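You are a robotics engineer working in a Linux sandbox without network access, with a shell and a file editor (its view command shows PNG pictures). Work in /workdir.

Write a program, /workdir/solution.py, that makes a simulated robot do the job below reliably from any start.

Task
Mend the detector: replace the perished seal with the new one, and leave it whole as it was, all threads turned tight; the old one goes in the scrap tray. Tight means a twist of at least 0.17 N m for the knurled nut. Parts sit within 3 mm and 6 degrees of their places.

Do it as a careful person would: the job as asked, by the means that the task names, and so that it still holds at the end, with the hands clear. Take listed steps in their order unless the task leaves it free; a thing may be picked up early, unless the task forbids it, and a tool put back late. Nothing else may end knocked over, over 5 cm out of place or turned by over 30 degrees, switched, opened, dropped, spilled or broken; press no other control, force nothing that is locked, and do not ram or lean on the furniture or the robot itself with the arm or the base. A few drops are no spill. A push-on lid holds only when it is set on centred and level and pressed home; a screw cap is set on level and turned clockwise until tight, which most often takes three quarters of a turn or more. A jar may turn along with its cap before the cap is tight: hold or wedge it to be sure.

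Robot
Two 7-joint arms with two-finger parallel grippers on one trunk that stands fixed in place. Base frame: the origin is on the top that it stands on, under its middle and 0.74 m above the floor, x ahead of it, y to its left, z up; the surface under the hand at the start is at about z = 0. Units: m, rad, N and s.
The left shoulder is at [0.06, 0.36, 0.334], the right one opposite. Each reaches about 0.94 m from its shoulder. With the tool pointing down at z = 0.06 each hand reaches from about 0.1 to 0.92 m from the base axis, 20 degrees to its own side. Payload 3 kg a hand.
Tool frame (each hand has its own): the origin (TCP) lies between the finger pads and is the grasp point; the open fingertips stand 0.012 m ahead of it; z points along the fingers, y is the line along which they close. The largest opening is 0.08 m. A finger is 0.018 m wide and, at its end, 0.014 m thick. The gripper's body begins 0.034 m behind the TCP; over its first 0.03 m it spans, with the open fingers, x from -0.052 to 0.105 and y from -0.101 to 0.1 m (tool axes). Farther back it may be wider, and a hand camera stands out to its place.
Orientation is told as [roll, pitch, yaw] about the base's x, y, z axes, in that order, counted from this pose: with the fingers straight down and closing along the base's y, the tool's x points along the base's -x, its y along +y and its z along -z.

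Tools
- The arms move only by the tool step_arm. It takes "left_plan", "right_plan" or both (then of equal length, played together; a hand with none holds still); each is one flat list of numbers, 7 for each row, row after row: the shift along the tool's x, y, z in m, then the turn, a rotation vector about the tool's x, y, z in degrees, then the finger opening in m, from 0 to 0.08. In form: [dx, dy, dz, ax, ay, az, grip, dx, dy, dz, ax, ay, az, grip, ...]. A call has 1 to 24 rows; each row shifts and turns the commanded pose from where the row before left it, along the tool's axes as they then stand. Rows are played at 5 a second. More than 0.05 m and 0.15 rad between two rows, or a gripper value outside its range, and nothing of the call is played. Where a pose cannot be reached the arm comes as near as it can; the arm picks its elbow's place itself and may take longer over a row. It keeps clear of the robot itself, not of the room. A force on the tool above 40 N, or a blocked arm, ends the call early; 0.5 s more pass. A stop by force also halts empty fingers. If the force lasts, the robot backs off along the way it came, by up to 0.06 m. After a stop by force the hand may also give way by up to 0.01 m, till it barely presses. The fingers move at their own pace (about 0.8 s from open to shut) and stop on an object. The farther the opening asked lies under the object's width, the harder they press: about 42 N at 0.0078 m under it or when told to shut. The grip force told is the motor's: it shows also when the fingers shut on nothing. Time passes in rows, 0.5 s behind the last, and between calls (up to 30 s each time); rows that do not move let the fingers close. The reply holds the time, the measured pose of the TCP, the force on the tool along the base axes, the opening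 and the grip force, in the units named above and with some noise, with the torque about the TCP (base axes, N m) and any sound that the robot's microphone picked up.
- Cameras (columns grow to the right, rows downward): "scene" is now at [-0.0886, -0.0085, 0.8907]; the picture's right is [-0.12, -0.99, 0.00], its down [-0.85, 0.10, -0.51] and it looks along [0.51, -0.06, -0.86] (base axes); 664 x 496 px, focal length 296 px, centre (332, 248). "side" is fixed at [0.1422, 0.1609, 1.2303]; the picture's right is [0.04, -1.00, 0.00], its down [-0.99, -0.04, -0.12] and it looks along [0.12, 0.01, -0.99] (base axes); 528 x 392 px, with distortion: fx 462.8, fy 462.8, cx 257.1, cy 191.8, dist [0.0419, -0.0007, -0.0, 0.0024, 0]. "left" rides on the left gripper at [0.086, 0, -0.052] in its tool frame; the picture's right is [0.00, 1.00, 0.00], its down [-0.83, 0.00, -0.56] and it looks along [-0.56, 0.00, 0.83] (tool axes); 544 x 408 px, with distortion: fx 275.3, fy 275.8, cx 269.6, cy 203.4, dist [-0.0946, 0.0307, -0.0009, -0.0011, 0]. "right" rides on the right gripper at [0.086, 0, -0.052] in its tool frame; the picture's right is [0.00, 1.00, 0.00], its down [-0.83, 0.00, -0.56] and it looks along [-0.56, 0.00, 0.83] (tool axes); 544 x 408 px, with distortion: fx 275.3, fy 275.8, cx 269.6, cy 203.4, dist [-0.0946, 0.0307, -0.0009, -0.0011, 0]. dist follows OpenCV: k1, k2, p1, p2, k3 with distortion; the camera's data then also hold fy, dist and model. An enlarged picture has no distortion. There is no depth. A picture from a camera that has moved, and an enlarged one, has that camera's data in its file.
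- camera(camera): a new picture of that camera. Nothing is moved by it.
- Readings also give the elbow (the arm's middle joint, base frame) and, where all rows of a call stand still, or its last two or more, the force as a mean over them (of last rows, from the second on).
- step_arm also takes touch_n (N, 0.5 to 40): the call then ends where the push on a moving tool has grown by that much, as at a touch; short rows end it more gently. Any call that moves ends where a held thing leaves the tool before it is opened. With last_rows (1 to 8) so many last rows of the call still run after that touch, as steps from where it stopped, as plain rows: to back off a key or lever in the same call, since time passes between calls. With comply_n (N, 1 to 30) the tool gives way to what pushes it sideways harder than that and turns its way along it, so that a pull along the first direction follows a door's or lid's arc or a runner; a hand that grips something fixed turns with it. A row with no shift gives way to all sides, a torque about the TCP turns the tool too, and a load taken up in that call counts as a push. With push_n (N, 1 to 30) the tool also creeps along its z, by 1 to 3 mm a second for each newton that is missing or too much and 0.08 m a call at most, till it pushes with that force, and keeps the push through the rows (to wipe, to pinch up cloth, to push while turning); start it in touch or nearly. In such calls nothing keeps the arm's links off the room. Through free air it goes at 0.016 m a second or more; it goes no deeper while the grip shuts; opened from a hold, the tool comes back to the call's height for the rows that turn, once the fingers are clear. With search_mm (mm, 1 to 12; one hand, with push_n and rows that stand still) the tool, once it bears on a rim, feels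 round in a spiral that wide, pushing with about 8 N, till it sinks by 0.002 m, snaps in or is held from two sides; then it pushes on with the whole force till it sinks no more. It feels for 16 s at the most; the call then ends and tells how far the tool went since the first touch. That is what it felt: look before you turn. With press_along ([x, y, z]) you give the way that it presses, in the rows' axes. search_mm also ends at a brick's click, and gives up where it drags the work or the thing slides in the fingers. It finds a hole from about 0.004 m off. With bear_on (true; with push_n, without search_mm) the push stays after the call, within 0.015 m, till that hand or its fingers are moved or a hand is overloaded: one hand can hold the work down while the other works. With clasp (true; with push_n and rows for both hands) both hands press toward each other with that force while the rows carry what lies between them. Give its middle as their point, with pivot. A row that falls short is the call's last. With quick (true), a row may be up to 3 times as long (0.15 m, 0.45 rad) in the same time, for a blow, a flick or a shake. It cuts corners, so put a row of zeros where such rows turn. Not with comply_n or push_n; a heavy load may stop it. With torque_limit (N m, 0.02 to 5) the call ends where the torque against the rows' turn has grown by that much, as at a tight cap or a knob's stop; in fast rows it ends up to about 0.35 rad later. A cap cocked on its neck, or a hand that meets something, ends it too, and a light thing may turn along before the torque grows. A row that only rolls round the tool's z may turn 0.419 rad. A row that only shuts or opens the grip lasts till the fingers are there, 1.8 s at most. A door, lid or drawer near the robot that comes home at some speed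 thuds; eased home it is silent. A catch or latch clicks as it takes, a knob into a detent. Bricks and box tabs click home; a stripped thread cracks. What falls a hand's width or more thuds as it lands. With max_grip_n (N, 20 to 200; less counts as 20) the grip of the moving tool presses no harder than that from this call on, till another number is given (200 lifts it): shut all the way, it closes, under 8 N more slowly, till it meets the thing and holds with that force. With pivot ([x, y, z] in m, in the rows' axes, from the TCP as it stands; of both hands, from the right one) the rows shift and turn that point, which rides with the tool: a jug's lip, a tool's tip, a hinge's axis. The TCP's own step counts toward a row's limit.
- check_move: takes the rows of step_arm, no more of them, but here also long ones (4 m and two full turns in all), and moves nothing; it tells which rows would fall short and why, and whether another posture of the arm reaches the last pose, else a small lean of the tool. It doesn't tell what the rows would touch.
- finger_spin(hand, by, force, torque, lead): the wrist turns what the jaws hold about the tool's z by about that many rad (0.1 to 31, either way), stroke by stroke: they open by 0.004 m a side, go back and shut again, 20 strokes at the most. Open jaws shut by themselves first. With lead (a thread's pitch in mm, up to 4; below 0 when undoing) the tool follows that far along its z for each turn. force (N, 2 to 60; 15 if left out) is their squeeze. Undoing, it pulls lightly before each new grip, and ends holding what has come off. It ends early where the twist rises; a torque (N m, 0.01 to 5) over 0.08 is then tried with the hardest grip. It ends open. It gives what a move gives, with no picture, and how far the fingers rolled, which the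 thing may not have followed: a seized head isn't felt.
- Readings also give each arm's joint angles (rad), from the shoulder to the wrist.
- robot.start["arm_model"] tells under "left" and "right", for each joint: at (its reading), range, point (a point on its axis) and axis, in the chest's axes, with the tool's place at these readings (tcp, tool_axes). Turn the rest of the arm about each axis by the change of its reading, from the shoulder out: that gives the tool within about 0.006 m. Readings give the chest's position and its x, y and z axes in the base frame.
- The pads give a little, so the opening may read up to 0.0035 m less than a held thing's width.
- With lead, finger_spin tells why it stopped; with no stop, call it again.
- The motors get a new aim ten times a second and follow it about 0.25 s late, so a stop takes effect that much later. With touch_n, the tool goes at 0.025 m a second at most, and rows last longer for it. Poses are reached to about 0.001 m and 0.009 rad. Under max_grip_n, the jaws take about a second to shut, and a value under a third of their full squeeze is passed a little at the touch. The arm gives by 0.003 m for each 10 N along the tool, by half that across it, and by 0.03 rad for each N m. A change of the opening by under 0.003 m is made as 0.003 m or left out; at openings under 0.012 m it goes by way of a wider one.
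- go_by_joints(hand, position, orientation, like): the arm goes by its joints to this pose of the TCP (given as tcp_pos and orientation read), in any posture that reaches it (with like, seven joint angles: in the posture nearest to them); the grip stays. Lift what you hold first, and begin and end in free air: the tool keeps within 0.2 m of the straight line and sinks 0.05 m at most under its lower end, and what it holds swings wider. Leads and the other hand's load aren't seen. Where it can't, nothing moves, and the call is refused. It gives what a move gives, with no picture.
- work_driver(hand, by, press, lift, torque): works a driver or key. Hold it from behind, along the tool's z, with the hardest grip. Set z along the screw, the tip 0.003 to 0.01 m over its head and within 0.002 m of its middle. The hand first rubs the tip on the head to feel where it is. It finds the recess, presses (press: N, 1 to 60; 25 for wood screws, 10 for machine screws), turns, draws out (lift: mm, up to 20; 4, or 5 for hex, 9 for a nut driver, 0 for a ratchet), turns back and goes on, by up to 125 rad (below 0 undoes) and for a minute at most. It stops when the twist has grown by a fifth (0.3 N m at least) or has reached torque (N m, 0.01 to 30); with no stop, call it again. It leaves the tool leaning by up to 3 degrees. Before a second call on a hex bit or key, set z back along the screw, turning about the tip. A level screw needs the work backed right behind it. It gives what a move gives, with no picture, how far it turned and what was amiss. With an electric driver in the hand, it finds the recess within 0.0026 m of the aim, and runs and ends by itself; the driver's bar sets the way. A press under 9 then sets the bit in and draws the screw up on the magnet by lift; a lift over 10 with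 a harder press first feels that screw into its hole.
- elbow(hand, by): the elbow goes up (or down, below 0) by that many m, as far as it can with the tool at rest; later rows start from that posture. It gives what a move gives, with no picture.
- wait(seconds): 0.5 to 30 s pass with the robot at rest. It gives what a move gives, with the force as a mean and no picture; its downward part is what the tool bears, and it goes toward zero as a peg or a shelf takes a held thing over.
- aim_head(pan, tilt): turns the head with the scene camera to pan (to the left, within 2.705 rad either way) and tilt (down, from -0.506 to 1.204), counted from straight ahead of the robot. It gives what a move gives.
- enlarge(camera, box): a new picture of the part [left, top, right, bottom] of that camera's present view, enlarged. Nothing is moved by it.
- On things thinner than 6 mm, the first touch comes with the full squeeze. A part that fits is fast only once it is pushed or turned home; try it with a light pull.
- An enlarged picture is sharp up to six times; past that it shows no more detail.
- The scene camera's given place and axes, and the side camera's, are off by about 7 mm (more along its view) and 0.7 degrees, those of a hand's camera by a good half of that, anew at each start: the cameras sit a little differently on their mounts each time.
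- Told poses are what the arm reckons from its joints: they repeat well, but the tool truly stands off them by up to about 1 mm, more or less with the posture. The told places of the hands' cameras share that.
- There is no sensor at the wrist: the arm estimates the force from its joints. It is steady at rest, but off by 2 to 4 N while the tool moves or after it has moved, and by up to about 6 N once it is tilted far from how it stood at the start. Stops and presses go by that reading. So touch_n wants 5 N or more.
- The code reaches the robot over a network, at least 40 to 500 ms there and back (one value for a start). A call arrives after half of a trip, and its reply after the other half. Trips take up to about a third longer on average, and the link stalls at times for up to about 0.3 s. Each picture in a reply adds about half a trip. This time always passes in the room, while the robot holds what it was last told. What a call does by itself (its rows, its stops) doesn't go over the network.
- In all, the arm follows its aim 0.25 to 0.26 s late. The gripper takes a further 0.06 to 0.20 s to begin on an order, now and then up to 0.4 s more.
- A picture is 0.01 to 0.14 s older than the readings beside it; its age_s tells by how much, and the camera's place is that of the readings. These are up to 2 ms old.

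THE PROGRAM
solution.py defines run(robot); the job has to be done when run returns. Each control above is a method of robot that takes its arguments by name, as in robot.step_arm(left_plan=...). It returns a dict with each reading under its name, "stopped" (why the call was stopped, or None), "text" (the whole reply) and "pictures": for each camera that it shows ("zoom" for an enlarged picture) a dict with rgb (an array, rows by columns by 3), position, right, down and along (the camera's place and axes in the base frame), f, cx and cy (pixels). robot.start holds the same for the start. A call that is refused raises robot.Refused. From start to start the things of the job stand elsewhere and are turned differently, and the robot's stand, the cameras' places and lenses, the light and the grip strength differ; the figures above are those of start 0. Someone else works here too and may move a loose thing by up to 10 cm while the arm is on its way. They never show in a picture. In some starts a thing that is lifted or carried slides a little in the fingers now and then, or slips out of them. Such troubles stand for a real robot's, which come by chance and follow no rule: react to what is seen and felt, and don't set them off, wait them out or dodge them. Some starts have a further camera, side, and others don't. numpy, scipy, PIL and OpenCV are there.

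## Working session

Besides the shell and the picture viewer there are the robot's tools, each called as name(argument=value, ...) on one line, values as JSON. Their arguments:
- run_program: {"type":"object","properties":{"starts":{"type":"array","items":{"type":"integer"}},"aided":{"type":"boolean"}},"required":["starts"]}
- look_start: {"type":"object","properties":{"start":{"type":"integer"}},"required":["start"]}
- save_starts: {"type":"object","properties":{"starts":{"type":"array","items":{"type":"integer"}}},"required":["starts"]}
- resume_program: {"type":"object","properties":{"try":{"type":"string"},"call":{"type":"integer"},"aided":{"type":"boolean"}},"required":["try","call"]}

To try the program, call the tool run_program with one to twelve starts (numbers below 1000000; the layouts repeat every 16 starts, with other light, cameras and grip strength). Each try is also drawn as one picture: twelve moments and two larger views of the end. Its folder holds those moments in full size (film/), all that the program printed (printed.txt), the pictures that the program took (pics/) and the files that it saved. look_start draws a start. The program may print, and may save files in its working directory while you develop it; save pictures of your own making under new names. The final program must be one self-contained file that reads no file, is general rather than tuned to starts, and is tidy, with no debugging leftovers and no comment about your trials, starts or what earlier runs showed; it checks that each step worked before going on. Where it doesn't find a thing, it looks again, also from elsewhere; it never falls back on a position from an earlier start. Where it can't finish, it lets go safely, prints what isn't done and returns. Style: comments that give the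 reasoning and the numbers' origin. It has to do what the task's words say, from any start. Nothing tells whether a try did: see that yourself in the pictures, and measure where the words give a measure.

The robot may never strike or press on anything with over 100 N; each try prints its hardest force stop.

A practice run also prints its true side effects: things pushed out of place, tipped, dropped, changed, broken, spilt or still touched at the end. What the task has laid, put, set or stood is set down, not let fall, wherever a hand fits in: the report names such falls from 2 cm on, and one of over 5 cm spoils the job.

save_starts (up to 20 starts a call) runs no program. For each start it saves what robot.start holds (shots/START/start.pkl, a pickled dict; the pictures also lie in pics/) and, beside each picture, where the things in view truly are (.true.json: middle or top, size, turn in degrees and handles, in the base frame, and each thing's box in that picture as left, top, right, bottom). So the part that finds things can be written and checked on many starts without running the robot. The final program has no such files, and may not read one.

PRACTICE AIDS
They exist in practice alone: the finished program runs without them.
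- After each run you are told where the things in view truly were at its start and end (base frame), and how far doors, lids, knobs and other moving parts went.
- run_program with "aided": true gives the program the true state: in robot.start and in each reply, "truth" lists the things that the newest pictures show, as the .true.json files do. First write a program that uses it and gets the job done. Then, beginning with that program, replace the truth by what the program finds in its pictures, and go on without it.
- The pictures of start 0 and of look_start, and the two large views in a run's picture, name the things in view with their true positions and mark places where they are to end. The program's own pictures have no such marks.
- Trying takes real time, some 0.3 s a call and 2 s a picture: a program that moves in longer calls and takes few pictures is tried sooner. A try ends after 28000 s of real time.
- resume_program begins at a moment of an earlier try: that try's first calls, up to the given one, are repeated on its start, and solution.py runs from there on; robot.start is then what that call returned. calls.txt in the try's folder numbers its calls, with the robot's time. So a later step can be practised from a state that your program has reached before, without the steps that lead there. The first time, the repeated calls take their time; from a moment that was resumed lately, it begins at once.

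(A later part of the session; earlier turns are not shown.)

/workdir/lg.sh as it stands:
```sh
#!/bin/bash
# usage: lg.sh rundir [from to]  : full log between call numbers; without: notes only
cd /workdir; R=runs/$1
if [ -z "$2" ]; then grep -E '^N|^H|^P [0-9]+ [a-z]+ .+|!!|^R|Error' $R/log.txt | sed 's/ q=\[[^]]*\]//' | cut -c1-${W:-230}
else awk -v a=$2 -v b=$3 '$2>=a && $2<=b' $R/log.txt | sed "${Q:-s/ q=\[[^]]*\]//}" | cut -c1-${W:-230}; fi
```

```bash
cd /workdir; R=$(ls runs | sort | tail -1); echo $R; ./lg.sh $R | cut -c1-200 | head -40; ./final.sh; cp solution.py final_v4.py.bak; rm -rf /tmp/src_v4; cp -r src /tmp/src_v4; grep -n -E "note\(|truth|open\(|STATE|_Proxy" solution.py; diff final_v3.py.bak solution.py
```

```text
115_start109
P 1 right float[265 74 73] seal[299 -38 6] tube[265 74 94]y-135 gasket[265 74 136] head[265 74 164]y-135 nut[305 95 168]t90 nut[390 25 8] old[265 74 48] tray[138 -86 4]y-148 tray[138 -86 11]y-148
N 5 t=251.3 STEP second nut off
N 8 t=254.9 sits knurled nut [-5.5353 -6.846   0.    ] 0 0.333 0.3264
N 9 t=254.9 TROUBLE a nut is no longer on its stud 
N 12 t=259.8 STEP second nut off
N 15 t=263.2 sits knurled nut [-0.2322 -5.8906  0.    ] 0 0.4143 0.4469
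N 22 t=267.4 search knurled nut (([0.3862 0.1186 0.    ] 0.6531968) ([0.3056 0.0943 0.155 ] 0.9852174) ([0.3134 0.0506 0.155 ] 0.40341648) ([0.3041 0.0927 0.155 ] 0.83517754))
N 28 t=272.6 close knurled nut [0.3056 0.0943 0.155 ] (([0.3076 0.0948 0.155 ] 164.7 0.8658 SIDE))
P 40 right nut[341 -204 220]t20
H 40 knurled nut [-1.0 -0.1 0.9] tilt 20 w 24.1
N 40 t=292.8 park knurled nut [ 0.34   -0.201   0.0165] 104.6
N 43 t=298.9 above knurled nut 0
P 49 right nut[341 -198 8]
N 51 t=306.6 close knurled nut [ 0.34  -0.201  0.   ] (([ 0.3401 -0.1983  0.    ] 0 0.7875 ))
False 1854 lines
157a158,162
> # With no room across its knurl, a nut on its side is taken from any side, 0.016 to 0.028 wide.
> # It settles between the pads, so it is treated like a soft part.
> NUT_ANYHOW = replace(NUT_ON_SIDE, round=True, soft=True, width=0.026, shut=0.012)
> # Grasps that only serve to move a part to a free place, by the kinds that they stand in for.
> MAKESHIFT = {HEAD: HEAD_BY_BOSS, NUT_ON_SIDE: NUT_ANYHOW}
1094c1099
<             if kind is not HEAD:
---
>             if tip or kind not in MAKESHIFT:
1096c1101
<         thing.kind = HEAD_BY_BOSS       # something stands too near its plate
---
>         thing.kind = MAKESHIFT[kind]
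1424c1429,1432
<         hand = self.hand
---
>         hand, loose = self.hand, nut.home + THREAD * UP
>         # One that has slipped over the stud's tip may lie beside it, where it would jam the jaws.
>         if nut.place[2] >= loose[2] and not self.sits(replace(nut, home=loose)):
>             raise Trouble("a nut is no longer on its stud")
1430d1437
<         loose = nut.home + THREAD * UP
1525c1532
<             elif pose.pitch == 0 and thing.place[2] == 0 and thing.kind is not HEAD_BY_BOSS:
---
>             elif pose.pitch == 0 and thing.place[2] == 0 and thing.kind not in MAKESHIFT.values():
```

run_program(starts=[118,119,120,122,123,124,125,126,127,128,129,130])

```text
start 118: the program ran to its end; ended at 738 s after 389 calls; force stops 1, the hardest at 40 N; side effects: none; picture: runs/116_start118/film.png
truly, at the start (base frame, m): detector float middle [0.335, 0.14, 0.073], turned -90.0 degrees; seal middle [0.353, -0.003, 0.006], turned -176.0 degrees; sight tube middle [0.335, 0.14, 0.094], turned -90.0 degrees; vent head middle [0.335, 0.14, 0.164], turned -90.0 degrees; knurled nut middle [0.335, 0.181, 0.163], turned -90.0 degrees; knurled nut middle [0.335, 0.099, 0.163], turned -90.0 degrees; perished seal middle [0.335, 0.14, 0.048], turned -90.0 degrees; scrap tray top [0.398, -0.196, 0.004], turned -112.0 degrees; leaflet middle [0.502, 0.358, 0.133], turned -83.0 degrees; scrap tray middle [0.398, -0.196, 0.011], turned -112.0 degrees
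truly, at the end (base frame, m): detector float middle [0.335, 0.14, 0.073], turned -90.0 degrees; seal middle [0.336, 0.14, 0.048], turned 156.0 degrees; sight tube middle [0.335, 0.139, 0.094], turned -90.0 degrees; vent head middle [0.335, 0.14, 0.164], turned -90.0 degrees; knurled nut middle [0.335, 0.181, 0.163], turned 88.0 degrees; knurled nut middle [0.335, 0.099, 0.163], turned 53.0 degrees; perished seal middle [0.397, -0.197, 0.01], turned -67.0 degrees; scrap tray top [0.398, -0.196, 0.004], turned -112.0 degrees; leaflet middle [0.502, 0.358, 0.133], turned -83.0 degrees
Done: the new seal is in, the perished one in the scrap tray, and both nuts are tight.

start 119: the program ran to its end; ended at 898 s after 438 calls; force stops 1, the hardest at 40 N; side effects: none; picture: runs/116_start119/film.png
truly, at the start (base frame, m): detector float middle [0.235, 0.09, 0.073], turned -90.0 degrees; seal middle [0.319, 0.058, 0.006], turned 2.0 degrees; sight tube middle [0.235, 0.09, 0.094], turned -90.0 degrees; vent head middle [0.235, 0.09, 0.164], turned -90.0 degrees; knurled nut middle [0.235, 0.131, 0.163], turned -90.0 degrees; knurled nut middle [0.235, 0.049, 0.163], turned -90.0 degrees; perished seal middle [0.235, 0.09, 0.048], turned -90.0 degrees; scrap tray top [0.356, -0.121, 0.004], turned 94.0 degrees; leaflet middle [0.468, 0.362, 0.133], turned -89.0 degrees
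truly, at the end (base frame, m): seal middle [0.235, 0.09, 0.048], turned 65.0 degrees; sight tube middle [0.235, 0.091, 0.094], turned 3.0 degrees; vent head middle [0.236, 0.09, 0.164], turned -90.0 degrees; knurled nut middle [0.235, 0.131, 0.163], turned 135.0 degrees; knurled nut middle [0.235, 0.049, 0.163], turned 6.0 degrees; perished seal middle [0.355, -0.12, 0.01], turned -131.0 degrees; scrap tray top [0.356, -0.121, 0.004], turned 94.0 degrees; scrap tray middle [0.356, -0.121, 0.011], turned 94.0 degrees; leaflet middle [0.468, 0.362, 0.133], turned -89.0 degrees
Done: the new seal is in, the perished one in the scrap tray, and both nuts are tight.

start 120: the program ran to its end; ended at 806 s after 384 calls; force stops 0; side effects: none; picture: runs/116_start120/film.png
truly, at the start (base frame, m): detector float middle [0.285, 0.19, 0.073], turned -90.0 degrees; seal middle [0.359, -0.008, 0.006], turned -118.0 degrees; sight tube middle [0.285, 0.19, 0.094], turned -90.0 degrees; vent head middle [0.285, 0.19, 0.164], turned -90.0 degrees; knurled nut middle [0.285, 0.231, 0.163], turned -90.0 degrees; knurled nut middle [0.285, 0.149, 0.163], turned -90.0 degrees; perished seal middle [0.285, 0.19, 0.048], turned -90.0 degrees; scrap tray top [0.211, -0.176, 0.004], turned -86.0 degrees; leaflet middle [0.54, 0.568, 0.133], turned -84.0 degrees
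truly, at the end (base frame, m): detector float middle [0.285, 0.19, 0.073], turned -90.0 degrees; seal middle [0.285, 0.189, 0.048], turned -161.0 degrees; sight tube middle [0.284, 0.19, 0.094], turned -105.0 degrees; vent head middle [0.285, 0.19, 0.164], turned -89.0 degrees; knurled nut middle [0.285, 0.231, 0.163], turned -25.0 degrees; knurled nut middle [0.285, 0.149, 0.163], turned 143.0 degrees; perished seal middle [0.218, -0.175, 0.01], turned -41.0 degrees; scrap tray top [0.211, -0.176, 0.004], turned -86.0 degrees; leaflet middle [0.54, 0.568, 0.133], turned -84.0 degrees
Done: the new seal is in, the perished one in the scrap tray, and both nuts are tight.

start 122: the program ran to its end; ended at 742 s after 384 calls; force stops 0; side effects: none; picture: runs/116_start122/film.png
truly, at the start (base frame, m): detector float middle [0.335, 0.14, 0.073], turned -90.0 degrees; seal middle [0.436, 0.147, 0.006], turned -113.0 degrees; sight tube middle [0.335, 0.14, 0.094], turned -90.0 degrees; vent head middle [0.335, 0.14, 0.164], turned -90.0 degrees; knurled nut middle [0.335, 0.181, 0.163], turned -90.0 degrees; knurled nut middle [0.335, 0.099, 0.163], turned -90.0 degrees; perished seal middle [0.335, 0.14, 0.048], turned -90.0 degrees; scrap tray top [0.394, -0.249, 0.004], turned -51.0 degrees; leaflet middle [0.606, 0.392, 0.133], turned -94.0 degrees; scrap tray middle [0.394, -0.249, 0.011], turned -51.0 degrees
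truly, at the end (base frame, m): detector float middle [0.335, 0.14, 0.073], turned -90.0 degrees; seal middle [0.336, 0.14, 0.048], turned -127.0 degrees; sight tube middle [0.335, 0.139, 0.094], turned -87.0 degrees; vent head middle [0.336, 0.14, 0.164], turned -90.0 degrees; knurled nut middle [0.335, 0.181, 0.163], turned -154.0 degrees; knurled nut middle [0.335, 0.099, 0.163], turned 19.0 degrees; perished seal middle [0.394, -0.251, 0.01], turned -93.0 degrees; scrap tray top [0.394, -0.249, 0.004], turned -51.0 degrees; leaflet middle [0.606, 0.392, 0.133], turned -94.0 degrees
Done: the new seal is in, the perished one in the scrap tray, and both nuts are tight.

start 123: the program ran to its end; ended at 832 s after 399 calls; force stops 0; side effects: none; picture: runs/116_start123/film.png
truly, at the start (base frame, m): detector float middle [0.285, 0.19, 0.073], turned -90.0 degrees; seal middle [0.31, 0.001, 0.006], turned 46.0 degrees; sight tube middle [0.285, 0.19, 0.094], turned -90.0 degrees; vent head middle [0.285, 0.19, 0.164], turned -90.0 degrees; knurled nut middle [0.285, 0.231, 0.163], turned -90.0 degrees; knurled nut middle [0.285, 0.149, 0.163], turned -90.0 degrees; perished seal middle [0.285, 0.19, 0.048], turned -90.0 degrees; scrap tray top [0.302, -0.199, 0.004], turned -58.0 degrees; leaflet middle [0.5, 0.508, 0.133], turned -101.0 degrees; scrap tray middle [0.302, -0.199, 0.011], turned -58.0 degrees
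truly, at the end (base frame, m): detector float middle [0.286, 0.189, 0.073], turned -90.0 degrees; seal middle [0.285, 0.19, 0.048], turned 27.0 degrees; sight tube middle [0.285, 0.19, 0.094], turned -75.0 degrees; vent head middle [0.285, 0.19, 0.164], turned -90.0 degrees; knurled nut middle [0.285, 0.231, 0.163], turned -77.0 degrees; knurled nut middle [0.285, 0.149, 0.163], turned 32.0 degrees; perished seal middle [0.303, -0.198, 0.01], turned -101.0 degrees; scrap tray top [0.302, -0.199, 0.004], turned -58.0 degrees; leaflet middle [0.5, 0.508, 0.133], turned -101.0 degrees
Done: the new seal is in, the perished one in the scrap tray, and both nuts are tight.

start 124: the program ran to its end; ended at 742 s after 382 calls; force stops 0; side effects: none; picture: runs/116_start124/film.png
truly, at the start (base frame, m): detector float middle [0.335, 0.14, 0.073], turned -90.0 degrees; seal middle [0.255, -0.049, 0.006], turned 125.0 degrees; sight tube middle [0.335, 0.14, 0.094], turned -90.0 degrees; vent head middle [0.335, 0.14, 0.164], turned -90.0 degrees; knurled nut middle [0.335, 0.181, 0.163], turned -90.0 degrees; knurled nut middle [0.335, 0.099, 0.163], turned -90.0 degrees; perished seal middle [0.335, 0.14, 0.048], turned -90.0 degrees; scrap tray top [0.247, -0.201, 0.004], turned -54.0 degrees; leaflet middle [0.599, 0.376, 0.133], turned -95.0 degrees
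truly, at the end (base frame, m): detector float middle [0.335, 0.14, 0.073], turned -90.0 degrees; seal middle [0.335, 0.141, 0.048], turned 119.0 degrees; sight tube middle [0.335, 0.139, 0.094], turned -90.0 degrees; vent head middle [0.335, 0.14, 0.164], turned -91.0 degrees; knurled nut middle [0.335, 0.181, 0.163], turned -125.0 degrees; knurled nut middle [0.335, 0.099, 0.163], turned 38.0 degrees; perished seal middle [0.249, -0.201, 0.01], turned -98.0 degrees; scrap tray top [0.247, -0.201, 0.004], turned -54.0 degrees; leaflet middle [0.599, 0.376, 0.133], turned -95.0 degrees
Done: the new seal is in, the perished one in the scrap tray, and both nuts are tight.

start 125: the program ran to its end; ended at 813 s after 392 calls; force stops 0; side effects: none; picture: runs/116_start125/film.png
truly, at the start (base frame, m): seal middle [0.299, -0.038, 0.006], turned -156.0 degrees; sight tube middle [0.265, 0.074, 0.094], turned -135.0 degrees; vent head middle [0.265, 0.074, 0.164], turned -135.0 degrees; knurled nut middle [0.294, 0.103, 0.163], turned -135.0 degrees; knurled nut middle [0.236, 0.045, 0.163], turned -135.0 degrees; perished seal middle [0.265, 0.074, 0.048], turned -135.0 degrees; scrap tray top [0.138, -0.086, 0.004], turned -148.0 degrees; leaflet middle [0.614, 0.025, 0.133], turned -135.0 degrees
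truly, at the end (base frame, m): seal middle [0.266, 0.075, 0.048], turned 159.0 degrees; sight tube middle [0.266, 0.074, 0.094], turned -72.0 degrees; vent head middle [0.265, 0.074, 0.164], turned -135.0 degrees; knurled nut middle [0.294, 0.103, 0.163], turned 135.0 degrees; knurled nut middle [0.236, 0.045, 0.163], turned 6.0 degrees; perished seal middle [0.136, -0.086, 0.01], turned 169.0 degrees; scrap tray top [0.138, -0.086, 0.004], turned -148.0 degrees; scrap tray middle [0.138, -0.086, 0.011], turned -148.0 degrees; leaflet middle [0.614, 0.025, 0.133], turned -135.0 degrees
Done: the new seal is in, the perished one in the scrap tray, and both nuts are tight.

start 126: the program ran to its end; ended at 748 s after 384 calls; force stops 0; side effects: none; picture: runs/116_start126/film.png
truly, at the start (base frame, m): seal middle [0.288, 0.078, 0.006], turned 22.0 degrees; sight tube middle [0.185, 0.19, 0.094], turned -90.0 degrees; vent head middle [0.185, 0.19, 0.164], turned -90.0 degrees; knurled nut middle [0.185, 0.231, 0.163], turned -90.0 degrees; knurled nut middle [0.185, 0.149, 0.163], turned -90.0 degrees; perished seal middle [0.185, 0.19, 0.048], turned -90.0 degrees; scrap tray top [0.161, -0.17, 0.004], turned -126.0 degrees; leaflet middle [0.448, 0.422, 0.133], turned -81.0 degrees
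truly, at the end (base frame, m): seal middle [0.184, 0.191, 0.048], turned 43.0 degrees; sight tube middle [0.185, 0.189, 0.094], turned -88.0 degrees; vent head middle [0.186, 0.19, 0.164], turned -90.0 degrees; knurled nut middle [0.185, 0.231, 0.163], turned 137.0 degrees; knurled nut middle [0.185, 0.149, 0.163], turned 1.0 degrees; perished seal middle [0.161, -0.169, 0.01], turned 9.0 degrees; scrap tray top [0.161, -0.17, 0.004], turned -126.0 degrees; leaflet middle [0.448, 0.422, 0.133], turned -81.0 degrees; door lever middle [0.672, 1.062, 0.281], turned to -0.0 degrees (shut 0.0, open 40.0)
truly, parts that move: door lever turns from 0 (shut) to 40 (open) degrees: -0 at the start, -0 to -0 on the way, -0 at the end
Done: the new seal is in, the perished one in the scrap tray, and both nuts are tight.

start 127: the program ran to its end; ended at 886 s after 389 calls; force stops 0; side effects: none; picture: runs/116_start127/film.png
truly, at the start (base frame, m): detector float middle [0.335, 0.14, 0.073], turned -90.0 degrees; seal middle [0.139, 0.008, 0.006], turned -134.0 degrees; sight tube middle [0.335, 0.14, 0.094], turned -90.0 degrees; vent head middle [0.335, 0.14, 0.164], turned -90.0 degrees; knurled nut middle [0.335, 0.181, 0.163], turned -90.0 degrees; knurled nut middle [0.335, 0.099, 0.163], turned -90.0 degrees; perished seal middle [0.335, 0.14, 0.048], turned -90.0 degrees; scrap tray top [0.291, -0.192, 0.004], turned -57.0 degrees; leaflet middle [0.507, 0.492, 0.133], turned -72.0 degrees
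truly, at the end (base frame, m): detector float middle [0.336, 0.139, 0.073], turned -89.0 degrees; seal middle [0.336, 0.14, 0.048], turned -131.0 degrees; sight tube middle [0.335, 0.14, 0.094], turned -90.0 degrees; vent head middle [0.336, 0.14, 0.164], turned -90.0 degrees; knurled nut middle [0.335, 0.181, 0.163], turned 93.0 degrees; knurled nut middle [0.335, 0.099, 0.163], turned -29.0 degrees; perished seal middle [0.289, -0.19, 0.01], turned -100.0 degrees; scrap tray top [0.291, -0.192, 0.004], turned -57.0 degrees; leaflet middle [0.507, 0.492, 0.133], turned -72.0 degrees
Done: the new seal is in, the perished one in the scrap tray, and both nuts are tight.

start 128: the program ran to its end; ended at 886 s after 385 calls; force stops 0; side effects: none; picture: runs/116_start128/film.png
truly, at the start (base frame, m): detector float middle [0.335, 0.14, 0.073], turned -90.0 degrees; seal middle [0.379, -0.017, 0.006], turned -127.0 degrees; sight tube middle [0.335, 0.14, 0.094], turned -90.0 degrees; vent head middle [0.335, 0.14, 0.164], turned -90.0 degrees; knurled nut middle [0.335, 0.181, 0.163], turned -90.0 degrees; knurled nut middle [0.335, 0.099, 0.163], turned -90.0 degrees; perished seal middle [0.335, 0.14, 0.048], turned -90.0 degrees; scrap tray top [0.459, -0.23, 0.004], turned -122.0 degrees; scrap tray middle [0.459, -0.23, 0.011], turned -122.0 degrees; leaflet middle [0.572, 0.515, 0.133], turned -81.0 degrees
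truly, at the end (base frame, m): detector float middle [0.335, 0.14, 0.073], turned -90.0 degrees; seal middle [0.335, 0.141, 0.048], turned -153.0 degrees; sight tube middle [0.335, 0.139, 0.094], turned -89.0 degrees; vent head middle [0.336, 0.139, 0.164], turned -90.0 degrees; knurled nut middle [0.335, 0.181, 0.163], turned 177.0 degrees; knurled nut middle [0.335, 0.099, 0.163], turned 34.0 degrees; perished seal middle [0.46, -0.229, 0.01], turned -74.0 degrees; scrap tray top [0.459, -0.23, 0.004], turned -122.0 degrees; leaflet middle [0.572, 0.515, 0.133], turned -81.0 degrees
Done: the new seal is in, the perished one in the scrap tray, and both nuts are tight.

start 129: the program ran to its end; ended at 774 s after 418 calls; force stops 0; side effects: none; picture: runs/116_start129/film.png
truly, at the start (base frame, m): detector float middle [0.235, 0.14, 0.073], turned -90.0 degrees; seal middle [0.188, -0.008, 0.006], turned 86.0 degrees; sight tube middle [0.235, 0.14, 0.094], turned -90.0 degrees; vent head middle [0.235, 0.14, 0.164], turned -90.0 degrees; knurled nut middle [0.235, 0.181, 0.163], turned -90.0 degrees; knurled nut middle [0.235, 0.099, 0.163], turned -90.0 degrees; perished seal middle [0.235, 0.14, 0.048], turned -90.0 degrees; scrap tray top [0.252, -0.234, 0.004], turned -127.0 degrees; leaflet middle [0.501, 0.371, 0.133], turned -82.0 degrees; scrap tray middle [0.252, -0.234, 0.011], turned -127.0 degrees
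truly, at the end (base frame, m): detector float middle [0.235, 0.14, 0.073], turned -90.0 degrees; seal middle [0.235, 0.14, 0.048], turned 66.0 degrees; sight tube middle [0.235, 0.139, 0.094], turned -75.0 degrees; vent head middle [0.236, 0.14, 0.164], turned -90.0 degrees; knurled nut middle [0.235, 0.181, 0.163], turned 167.0 degrees; knurled nut middle [0.235, 0.099, 0.163], turned 65.0 degrees; perished seal middle [0.253, -0.235, 0.01], turned -81.0 degrees; scrap tray top [0.252, -0.234, 0.004], turned -127.0 degrees; leaflet middle [0.501, 0.371, 0.133], turned -82.0 degrees
vent head on: a part has slipped out of the fingers
Done: the new seal is in, the perished one in the scrap tray, and both nuts are tight.

start 130: the program ran to its end; ended at 803 s after 383 calls; force stops 0; side effects: none; picture: runs/116_start130/film.png
truly, at the start (base frame, m): seal middle [0.247, 0.027, 0.006], turned -32.0 degrees; sight tube middle [0.185, 0.19, 0.094], turned -90.0 degrees; vent head middle [0.185, 0.19, 0.164], turned -90.0 degrees; knurled nut middle [0.185, 0.231, 0.163], turned -90.0 degrees; knurled nut middle [0.185, 0.149, 0.163], turned -90.0 degrees; perished seal middle [0.185, 0.19, 0.048], turned -90.0 degrees; scrap tray top [0.235, -0.208, 0.004], turned -103.0 degrees; leaflet middle [0.391, 0.514, 0.133], turned -89.0 degrees
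truly, at the end (base frame, m): detector float middle [0.184, 0.19, 0.073], turned -90.0 degrees; seal middle [0.185, 0.19, 0.048], turned -58.0 degrees; sight tube middle [0.185, 0.19, 0.094], turned -78.0 degrees; vent head middle [0.185, 0.19, 0.164], turned -90.0 degrees; knurled nut middle [0.185, 0.231, 0.163], turned 87.0 degrees; knurled nut middle [0.185, 0.149, 0.163], turned -3.0 degrees; perished seal middle [0.235, -0.207, 0.01], turned -56.0 degrees; scrap tray top [0.235, -0.208, 0.004], turned -103.0 degrees; leaflet middle [0.391, 0.514, 0.133], turned -89.0 degrees
Done: the new seal is in, the perished one in the scrap tray, and both nuts are tight.
```

```bash
cd /workdir; cmp solution.py final_v4.py.bak && echo same; wc -l solution.py; python3 -c "import ast;ast.parse(open('solution.py').read());print('ok')"; grep -nE "open\(|pickle|truth|np\.load|imread|imwrite|\.save\(" solution.py; ls runs | tail -15; for s in 118 119 129; do echo == $s; cat runs/116_start$s/printed.txt; grep -niE "force|stop" runs/116_start$s/calls.txt | head -20; done
```

```text
same
1853 solution.py
ok
113_start109
114_start109
115_start109
116_start118
116_start119
116_start120
116_start122
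116_start123
116_start124
116_start125
116_start126
116_start127
116_start128
116_start129
116_start130
== 118
Done: the new seal is in, the perished one in the scrap tray, and both nuts are tight.
== 119
Done: the new seal is in, the perished one in the scrap tray, and both nuts are tight.
== 129
vent head on: a part has slipped out of the fingers
Done: the new seal is in, the perished one in the scrap tray, and both nuts are tight.
```

View /workdir/runs/116_start118/film.png

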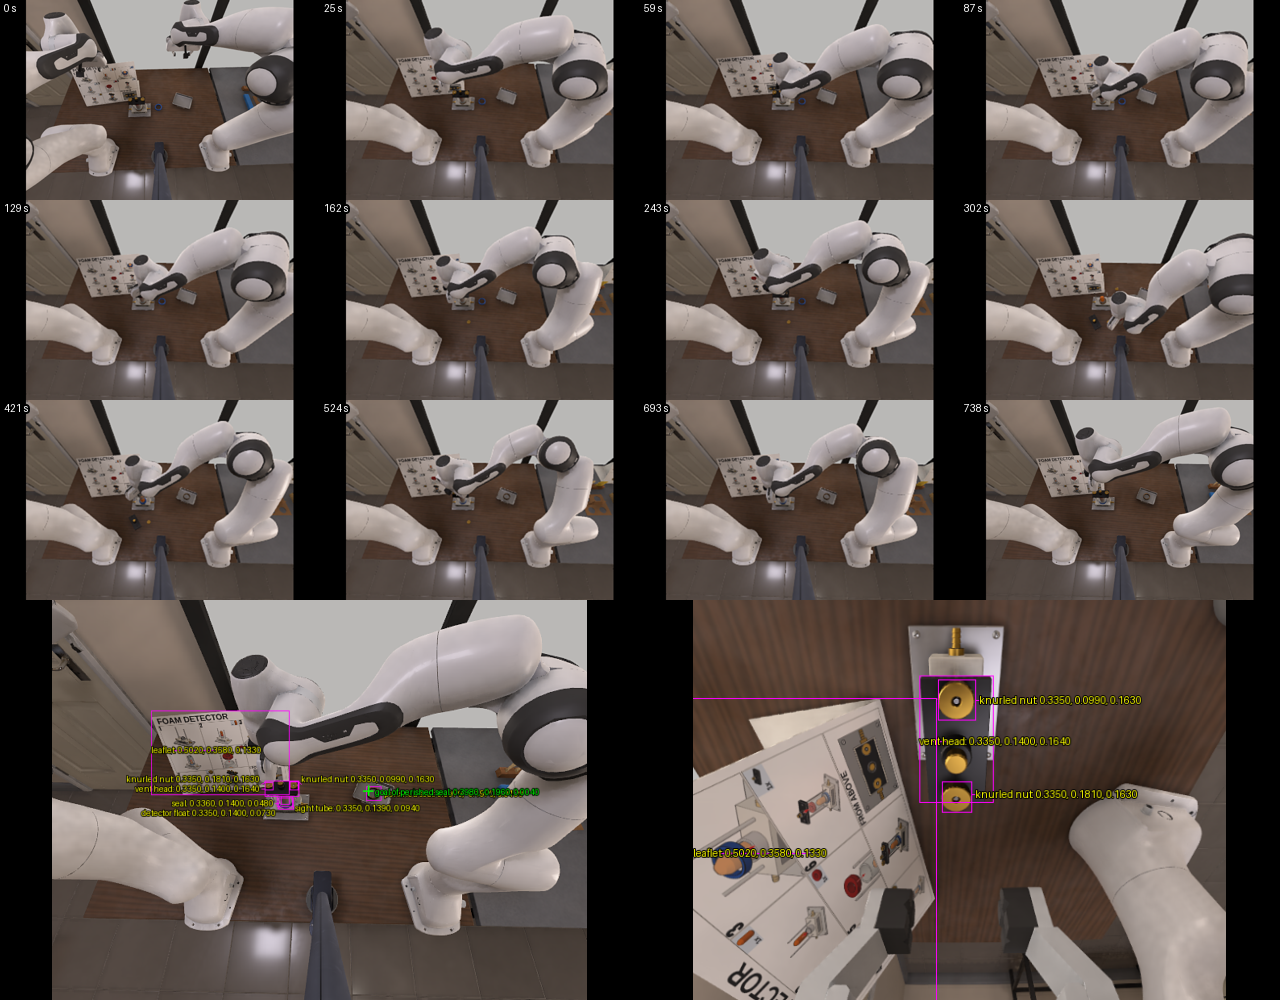

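View /workdir/runs/116_start119/film.png

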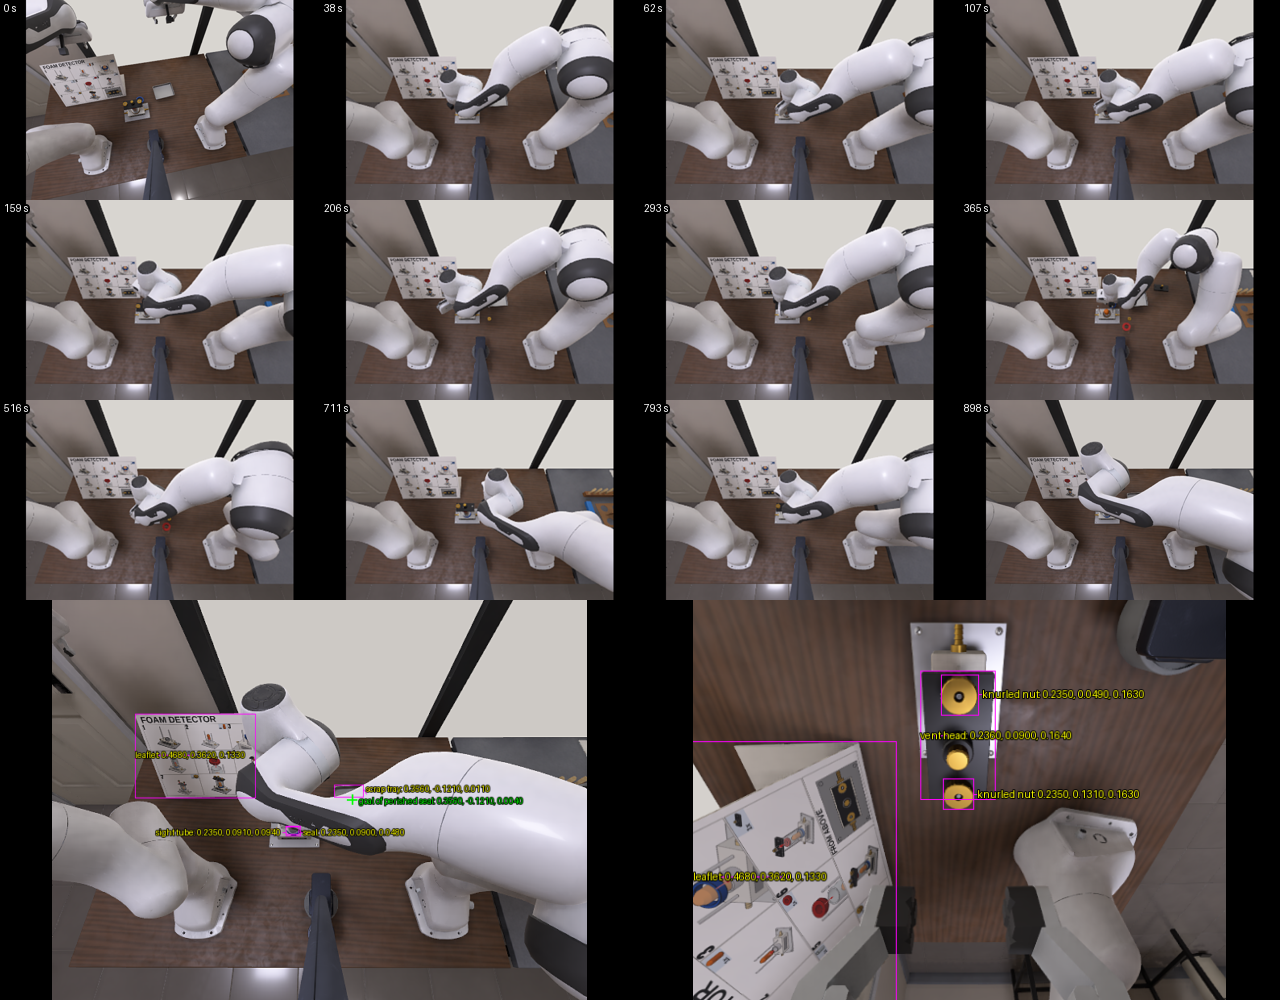

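View /workdir/runs/116_start129/film.png

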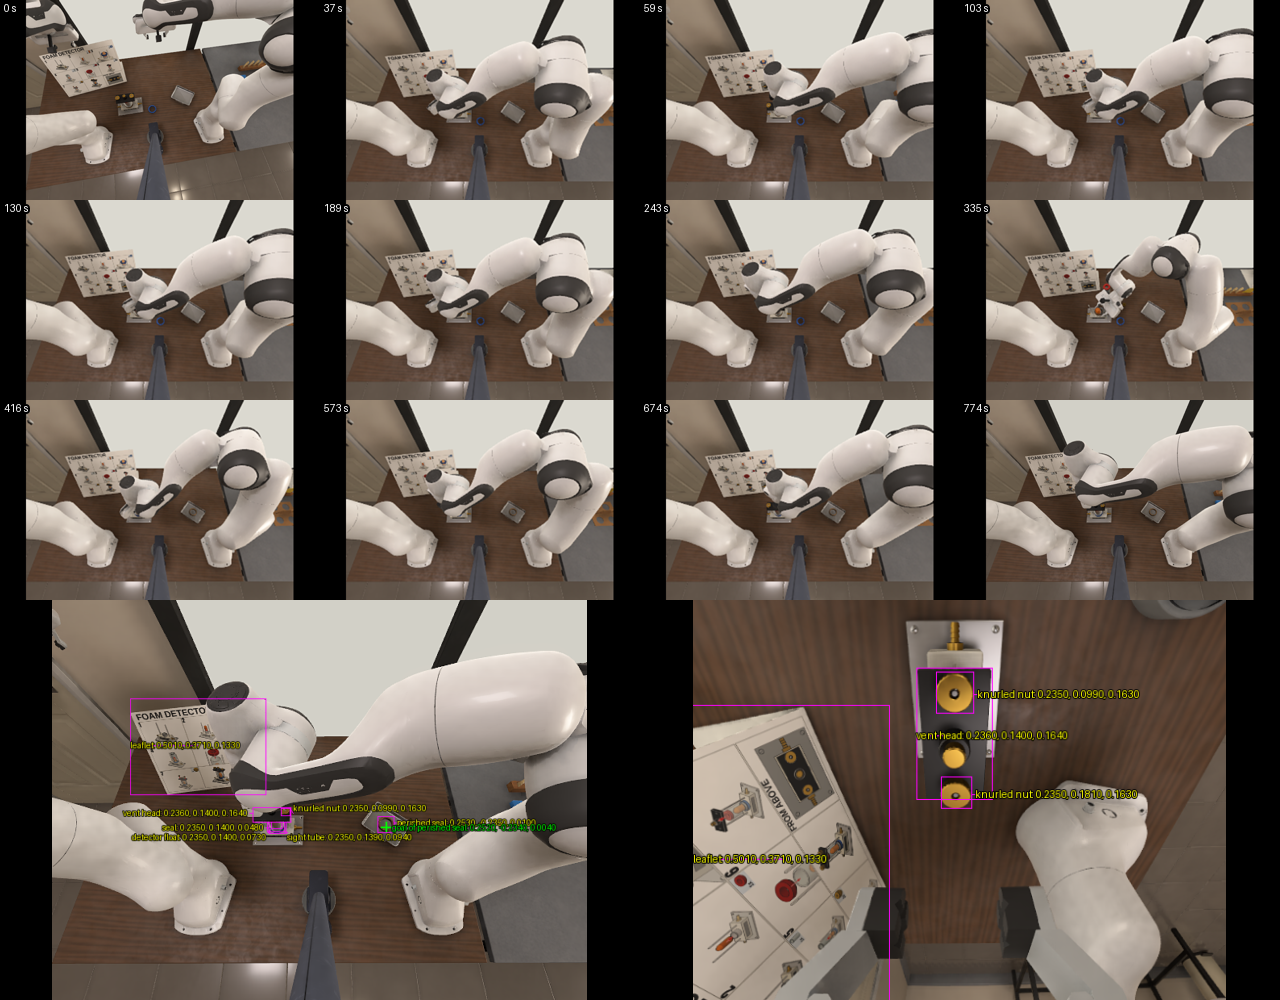

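```bash
cd /workdir/runs; ls 116_start118 116_start119; head -5 116_start118/calls.txt; wc -l 116_start1*/calls.txt; grep -il "40" 116_start118/*.txt 116_start118/*.json 2>/dev/null; for s in 118 119; do echo == $s; awk '{print $0}' 116_start$s/calls.txt | cut -c1-110 | awk 'NR<=400' | grep -vE "camera|enlarge" | awk '{printf "%s | ", $0} END {print ""}' | cut -c1-6000; done
```

```text
116_start118:
calls.txt
film
film.png
pics
printed.txt
solution.py

116_start119:
calls.txt
film
film.png
pics
printed.txt
solution.py
1 1.1 s aim_head
2 1.2 s enlarge
3 1.4 s enlarge
4 4.8 s go_by_joints
5 5.9 s aim_head
  389 116_start118/calls.txt
  438 116_start119/calls.txt
  384 116_start120/calls.txt
  384 116_start122/calls.txt
  399 116_start123/calls.txt
  382 116_start124/calls.txt
  392 116_start125/calls.txt
  384 116_start126/calls.txt
  389 116_start127/calls.txt
  385 116_start128/calls.txt
  418 116_start129/calls.txt
  383 116_start130/calls.txt
 4727 total
116_start118/calls.txt
== 118
1 1.1 s aim_head | 4 4.8 s go_by_joints | 5 5.9 s aim_head | 8 8.8 s step_arm | 9 9.6 s step_arm | 12 11.1 s step_arm | 14 13.3 s step_arm | 16 15.8 s step_arm | 18 17.9 s step_arm | 20 19.3 s step_arm | 23 25.0 s step_arm | 24 26.4 s step_arm | 25 27.4 s step_arm | 26 29.0 s step_arm | 27 30.8 s step_arm | 28 31.8 s step_arm | 29 32.8 s step_arm | 30 35.8 s step_arm | 31 37.0 s step_arm | 32 38.0 s step_arm | 33 40.0 s step_arm | 34 41.1 s step_arm | 35 42.3 s step_arm | 36 43.3 s step_arm | 37 44.9 s step_arm | 38 46.7 s step_arm | 39 47.7 s step_arm | 40 48.7 s step_arm | 41 51.7 s step_arm | 42 52.7 s step_arm | 43 53.6 s step_arm | 44 55.4 s step_arm | 45 56.6 s step_arm | 46 56.7 s check_move | 47 57.0 s check_move | 48 58.3 s step_arm | 49 59.3 s step_arm | 50 60.9 s step_arm | 51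 62.9 s step_arm | 52 64.0 s step_arm | 53 67.2 s step_arm | 54 74.1 s step_arm | 55 80.7 s step_arm | 56 87.4 s step_arm | 57 94.4 s step_arm | 58 101.6 s step_arm | 59 108.4 s step_arm | 60 115.4 s step_arm | 61 122.6 s step_arm | 62 129.2 s step_arm | 63 132.6 s step_arm | 64 133.4 s step_arm | 65 136.8 s step_arm | 66 138.9 s step_arm | 67 140.6 s step_arm | 68 142.4 s step_arm | 69 143.1 s check_move | 70 143.9 s step_arm | 71 145.5 s step_arm | 73 147.6 s step_arm | 74 149.6 s step_arm | 75 152.0 s step_arm | 76 153.2 s step_arm | 77 154.4 s step_arm | 78 155.2 s step_arm | 80 155.5 s check_move | 81 156.9 s step_arm | 82 159.1 s step_arm | 83 160.1 s step_arm | 84 161.7 s step_arm | 85 163.7 s step_arm | 86 164.7 s step_arm | 87 167.9 s step_arm | 88 174.5 s step_arm | 89 181.1 s step_arm | 90 187.7 s step_arm | 91 194.5 s step_arm | 92 201.4 s step_arm | 93 208.2 s step_arm | 94 215.1 s step_arm | 95 221.9 s step_arm | 96 229.5 s step_arm | 97 233.1 s step_arm | 98 233.9 s step_arm | 99 237.3 s step_arm | 100 239.5 s step_arm | 101 241.5 s step_arm | 102 243.1 s step_arm | 103 243.8 s check_move | 104 244.8 s step_arm | 105 246.4 s step_arm | 106 247.2 s step_arm | 108 249.3 s step_arm | 109 251.3 s step_arm | 110 253.9 s step_arm | 111 254.9 s step_arm | 112 256.1 s step_arm | 113 256.9 s step_arm | 115 257.3 s check_move | 116 259.0 s step_arm | 117 260.4 s step_arm | 118 261.5 s step_arm | 119 262.3 s step_arm | 120 263.1 s step_arm | 121 263.9 s step_arm | 122 266.4 s step_arm | 123 268.1 s step_arm | 124 270.3 s step_arm | 125 271.0 s check_move | 126 271.8 s step_arm | 127 274.0 s step_arm | 129 276.1 s step_arm | 130 278.1 s step_arm | 131 280.8 s step_arm | 132 281.9 s step_arm | 133 283.3 s step_arm | 134 284.1 s step_arm | 136 284.5 s check_move | 137 285.7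 s step_arm | 138 287.1 s step_arm | 139 288.1 s step_arm | 140 288.9 s step_arm | 141 289.7 s step_arm | 142 292.2 s step_arm | 143 293.4 s step_arm | 144 295.6 s step_arm | 145 296.3 s check_move | 146 297.6 s step_arm | 147 299.2 s step_arm | 148 300.0 s step_arm | 150 302.0 s step_arm | 151 303.9 s step_arm | 152 306.3 s step_arm | 153 307.8 s step_arm | 154 309.1 s step_arm | 155 309.9 s step_arm | 157 310.3 s check_move | 158 310.4 s check_move | 159 311.6 s step_arm | 160 313.7 s step_arm | 162 314.2 s check_move | 163 315.6 s step_arm | 164 319.9 s step_arm | 165 321.1 s step_arm | 166 326.5 s step_arm | 167 327.3 s step_arm | 169 330.1 s step_arm | 170 331.2 s step_arm | 171 333.0 s step_arm | 172 333.9 s step_arm | 173 334.8 s step_arm | 174 336.2 s step_arm | 176 338.8 s step_arm | 177 339.8 s step_arm | 178 341.4 s step_arm | 179 342.8 s step_arm | 180 345.2 s step_arm | 181 347.9 s step_arm | 182 350.4 s step_arm | 183 350.6 s check_move | 184 350.7 s check_move | 185 352.9 s step_arm | 187 354.5 s step_arm | 189 356.2 s step_arm | 190 358.2 s step_arm | 191 361.0 s step_arm | 192 362.0 s step_arm | 193 363.6 s step_arm | 195 365.0 s step_arm | 196 368.9 s step_arm | 197 369.2 s check_move | 198 370.6 s step_arm | 199 371.4 s step_arm | 201 373.7 s step_arm | 203 374.0 s check_move | 204 375.3 s step_arm | 205 376.3 s step_arm | 206 377.7 s step_arm | 207 378.9 s step_arm | 208 380.9 s step_arm | 209 382.5 s step_arm | 210 384.1 s step_arm | 211 385.1 s step_arm | 212 385.9 s step_arm | 213 389.1 s step_arm | 214 393.1 s step_arm | 215 395.1 s step_arm | 216 396.6 s step_arm | 217 397.5 s step_arm | 218 399.7 s step_arm | 219 400.5 s step_arm | 221 400.8 s check_move | 222 401.6 s step_arm | 223 403.6 s step_arm | 225 405.5 s step_arm | 227 405.8 s check_move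 | 228 407.1 s step_arm | 229 408.1 s step_arm | 230 410.7 s step_arm | 231 411.9 s step_arm | 232 413.9 s step_arm | 233 416.1 s step_arm | 234 418.2 s step_arm | 236 420.1 s step_arm | 237 420.9 s step_arm | 238 421.7 s step_arm | 239 424.5 s step_arm | 240 426.8 s step_arm | 241 428.0 s step_arm | 242 429.4 s step_arm | 244 429.7 s check_move | 245 430.5 s step_arm | 246 432.3 s step_arm | 248 434.3 s step_arm | 250 434.6 s check_move | 251 435.4 s step_arm | 252 436.4 s step_arm | 253 437.1 s step_arm | 254 439.7 s step_arm | 255 441.4 s step_arm | 256 443.6 s step_arm | 257 445.2 s step_arm | 258 447.5 s step_arm | 260 448.6 s step_arm | 261 450.2 s step_arm | 262 452.6 s step_arm | 263 453.6 s step_arm | 264 454.6 s step_arm | 266 454.9 s check_move | 267 455.8 s step_arm | 268 457.1 s step_arm | 269 458.1 s step_arm | 271 460.2 s step_arm | 273 460.6 s check_move | 274 461.9 s step_arm | 275 462.9 s step_arm | 276 464.2 s step_arm | 277 465.4 s step_arm | 278 467.6 s step_arm | 279 469.5 s step_arm | 280 471.1 s step_arm | 281 472.0 s step_arm | 283 473.2 s step_arm | 284 474.2 s step_arm | 285 476.4 s step_arm | 286 478.2 s step_arm | 287 479.6 s step_arm | 288 483.0 s step_arm | 289 489.6 s step_arm | 290 496.2 s step_arm | 291 503.0 s step_arm | 292 509.6 s step_arm | 293 516.5 s step_arm | 294 523.5 s step_arm | 295 530.5 s step_arm | 296 537.1 s step_arm | 297 540.5 s step_arm | 298 541.6 s step_arm | 300 541.9 s check_move | 301 542.8 s step_arm | 302 544.5 s step_arm | 304 546.7 s step_arm | 306 547.0 s check_move | 307 548.2 s step_arm | 308 549.2 s step
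== 119
1 1.3 s aim_head | 4 6.2 s go_by_joints | 5 7.5 s aim_head | 8 11.4 s step_arm | 9 12.6 s step_arm | 12 14.8 s step_arm | 14 17.4 s step_arm | 16 20.3 s step_arm | 18 22.9 s step_arm | 20 24.7 s step_arm | 23 31.2 s step_arm | 24 32.8 s step_arm | 25 33.9 s step_arm | 26 35.7 s step_arm | 27 37.6 s step_arm | 28 39.2 s step_arm | 29 40.5 s step_arm | 30 43.7 s step_arm | 31 45.1 s step_arm | 32 46.2 s step_arm | 33 48.2 s step_arm | 34 49.5 s step_arm | 35 50.9 s step_arm | 36 52.1 s step_arm | 37 53.0 s step_arm | 38 54.8 s step_arm | 39 56.8 s step_arm | 40 57.9 s step_arm | 41 59.1 s step_arm | 42 62.2 s step_arm | 43 63.4 s step_arm | 44 65.0 s step_arm | 45 66.9 s step_arm | 46 68.3 s step_arm | 47 68.6 s check_move | 48 68.9 s check_move | 49 70.4 s step_arm | 50 71.5 s step_arm | 51 73.3 s step_arm | 52 75.5 s step_arm | 53 76.8 s step_arm | 54 80.2 s step_arm | 55 87.0 s step_arm | 56 93.9 s step_arm | 57 100.7 s step_arm | 58 107.5 s step_arm | 59 114.6 s step_arm | 60 121.4 s step_arm | 61 128.3 s step_arm | 62 135.1 s step_arm | 63 142.2 s step_arm | 64 146.1 s step_arm | 65 147.1 s step_arm | 66 150.6 s step_arm | 67 152.8 s step_arm | 68 155.0 s step_arm | 69 156.9 s step_arm | 70 157.8 s check_move | 71 158.8 s step_arm | 72 160.5 s step_arm | 74 163.2 s step_arm | 75 165.3 s step_arm | 76 167.8 s step_arm | 77 169.0 s step_arm | 78 170.3 s step_arm | 79 171.3 s step_arm | 81 172.1 s check_move | 82 173.9 s step_arm | 83 176.1 s step_arm | 84 177.3 s step_arm | 85 179.0 s step_arm | 86 181.2 s step_arm | 87 182.5 s step_arm | 88 185.9 s step_arm | 89 192.9 s step_arm | 90 199.7 s step_arm | 91 206.5 s step_arm | 92 213.2 s step_arm | 93 220.4 s step_arm | 94 228.0 s step_arm | 95 234.7 s step_arm | 96 242.1 s step_arm | 97 248.9 s step_arm | 98 252.5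 s step_arm | 99 253.5 s step_arm | 100 257.1 s step_arm | 101 259.4 s step_arm | 102 261.6 s step_arm | 103 263.6 s step_arm | 104 264.4 s check_move | 105 265.5 s step_arm | 106 267.4 s step_arm | 107 268.3 s step_arm | 109 271.0 s step_arm | 110 273.1 s step_arm | 111 275.8 s step_arm | 112 276.9 s step_arm | 113 278.3 s step_arm | 114 279.3 s step_arm | 116 280.0 s check_move | 117 281.8 s step_arm | 118 283.5 s step_arm | 119 284.5 s step_arm | 120 285.4 s step_arm | 121 286.4 s step_arm | 122 289.2 s step_arm | 123 291.0 s step_arm | 124 293.2 s step_arm | 125 294.0 s check_move | 126 294.3 s check_move | 127 294.6 s check_move | 128 295.6 s step_arm | 129 299.5 s step_arm | 131 302.1 s step_arm | 132 304.2 s step_arm | 133 307.0 s step_arm | 134 308.1 s step_arm | 135 309.9 s step_arm | 136 310.8 s step_arm | 138 311.5 s check_move | 139 313.1 s step_arm | 140 316.4 s step_arm | 141 317.6 s step_arm | 142 318.6 s step_arm | 143 321.4 s step_arm | 144 322.9 s step_arm | 145 325.3 s step_arm | 146 326.1 s check_move | 147 327.6 s step_arm | 148 331.8 s step_arm | 149 332.9 s step_arm | 151 335.4 s step_arm | 152 337.6 s step_arm | 153 340.0 s step_arm | 154 341.1 s step_arm | 155 342.7 s step_arm | 156 343.6 s step_arm | 158 344.4 s check_move | 159 344.6 s check_move | 160 346.0 s step_arm | 161 351.1 s step_arm | 163 352.2 s check_move | 164 352.5 s check_move | 165 357.5 s step_arm | 167 360.2 s step_arm | 169 361.1 s check_move | 170 362.0 s step_arm | 171 363.2 s step_arm | 172 364.1 s step_arm | 173 365.1 s step_arm | 174 366.7 s step_arm | 175 368.2 s step_arm | 176 370.6 s step_arm | 177 371.5 s check_move | 178 373.4 s step_arm | 179 375.7 s step_arm | 180 377.4 s step_arm | 182 380.0 s step_arm | 183 382.2 s step_arm | 184 384.4 s step_arm | 185 385.7 s step_arm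 | 186 387.1 s step_arm | 187 388.1 s step_arm | 189 388.8 s check_move | 190 390.6 s step_arm | 191 395.6 s step_arm | 192 399.9 s step_arm | 193 401.3 s step_arm | 194 402.3 s step_arm | 195 403.2 s step_arm | 196 408.8 s step_arm | 197 409.8 s step_arm | 199 412.9 s step_arm | 200 414.3 s step_arm | 201 416.2 s step_arm | 202 417.2 s step_arm | 203 418.3 s step_arm | 204 419.6 s step_arm | 206 422.6 s step_arm | 207 424.0 s step_arm | 208 425.7 s step_arm | 209 427.3 s step_arm | 210 429.8 s step_arm | 211 432.7 s step_arm | 212 435.5 s step_arm | 213 435.7 s check_move | 214 436.0 s check_move | 215 439.8 s step_arm | 217 441.8 s step_arm | 219 444.6 s step_arm | 220 447.6 s step_arm | 221 450.7 s step_arm | 222 451.9 s step_arm | 223 453.6 s step_arm | 225 455.4 s step_arm | 226 461.0 s step_arm | 227 462.1 s step_arm | 228 462.4 s check_move | 229 464.4 s step_arm | 230 465.4 s step_arm | 232 468.0 s step_arm | 234 470.0 s step_arm | 235 472.4 s step_arm | 237 473.0 s check_move | 238 474.5 s step_arm | 239 477.6 s step_arm | 241 479.3 s aim_head | 244 480.4 s check_move | 245 482.8 s step_arm | 247 488.7 s step_arm | 248 493.1 s step_arm | 249 494.4 s step_arm | 251 495.1 s check_move | 252 496.6 s step_arm | 253 497.9 s step_arm | 254 498.9 s step_arm | 255 499.8 s step_arm | 256 501.4 s step_arm | 257 502.8 s step_arm | 258 505.1 s step_arm | 259 507.4 s step_arm | 260 510.1 s step_arm | 261 511.2 s step_arm | 262 512.4 s step_arm | 263 515.6 s step_arm | 264 519.7 s step_arm | 265 521.9 s step_arm | 266 523.4 s step_arm | 267 524.9 s step_arm | 268 526.1 s step_arm | 269 527.7 s step_arm | 270 530.1 s step_arm | 271 531.1 s step_arm | 273 531.8 s check_move | 274 532.8 s step_arm | 275 536.5 s step_arm | 277 538.8 s step_arm | 279 539.5 s check_move | 280 541.0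 s step_arm | 281 542.1 s step_arm | 282 544.9 s step_arm | 283 546.8 s step_arm | 284 548.9 s step_arm | 285 550.6 s step_arm | 286 552.5 s step_arm | 288 554.9 s step_arm | 289 557.9 s step_arm | 290 560.4 s step_arm | 291 561.7 s step_arm | 292 563.3 s step_arm | 294 564.0 s check_move | 295 565.0 s step_arm | 296 568.9 s step_arm | 298 571.3 s step_arm | 300 572.0 s check_move | 301 573.0 s step_arm | 302 574.2 s step_arm | 303 575.1 s step_arm | 304 577.9 s step_arm | 305 579.8 s step_arm | 306 581.9 s step_arm | 307 584.5 s step_arm | 308 588.4 s step_arm | 310 590.0 s step_arm | 311 5
```

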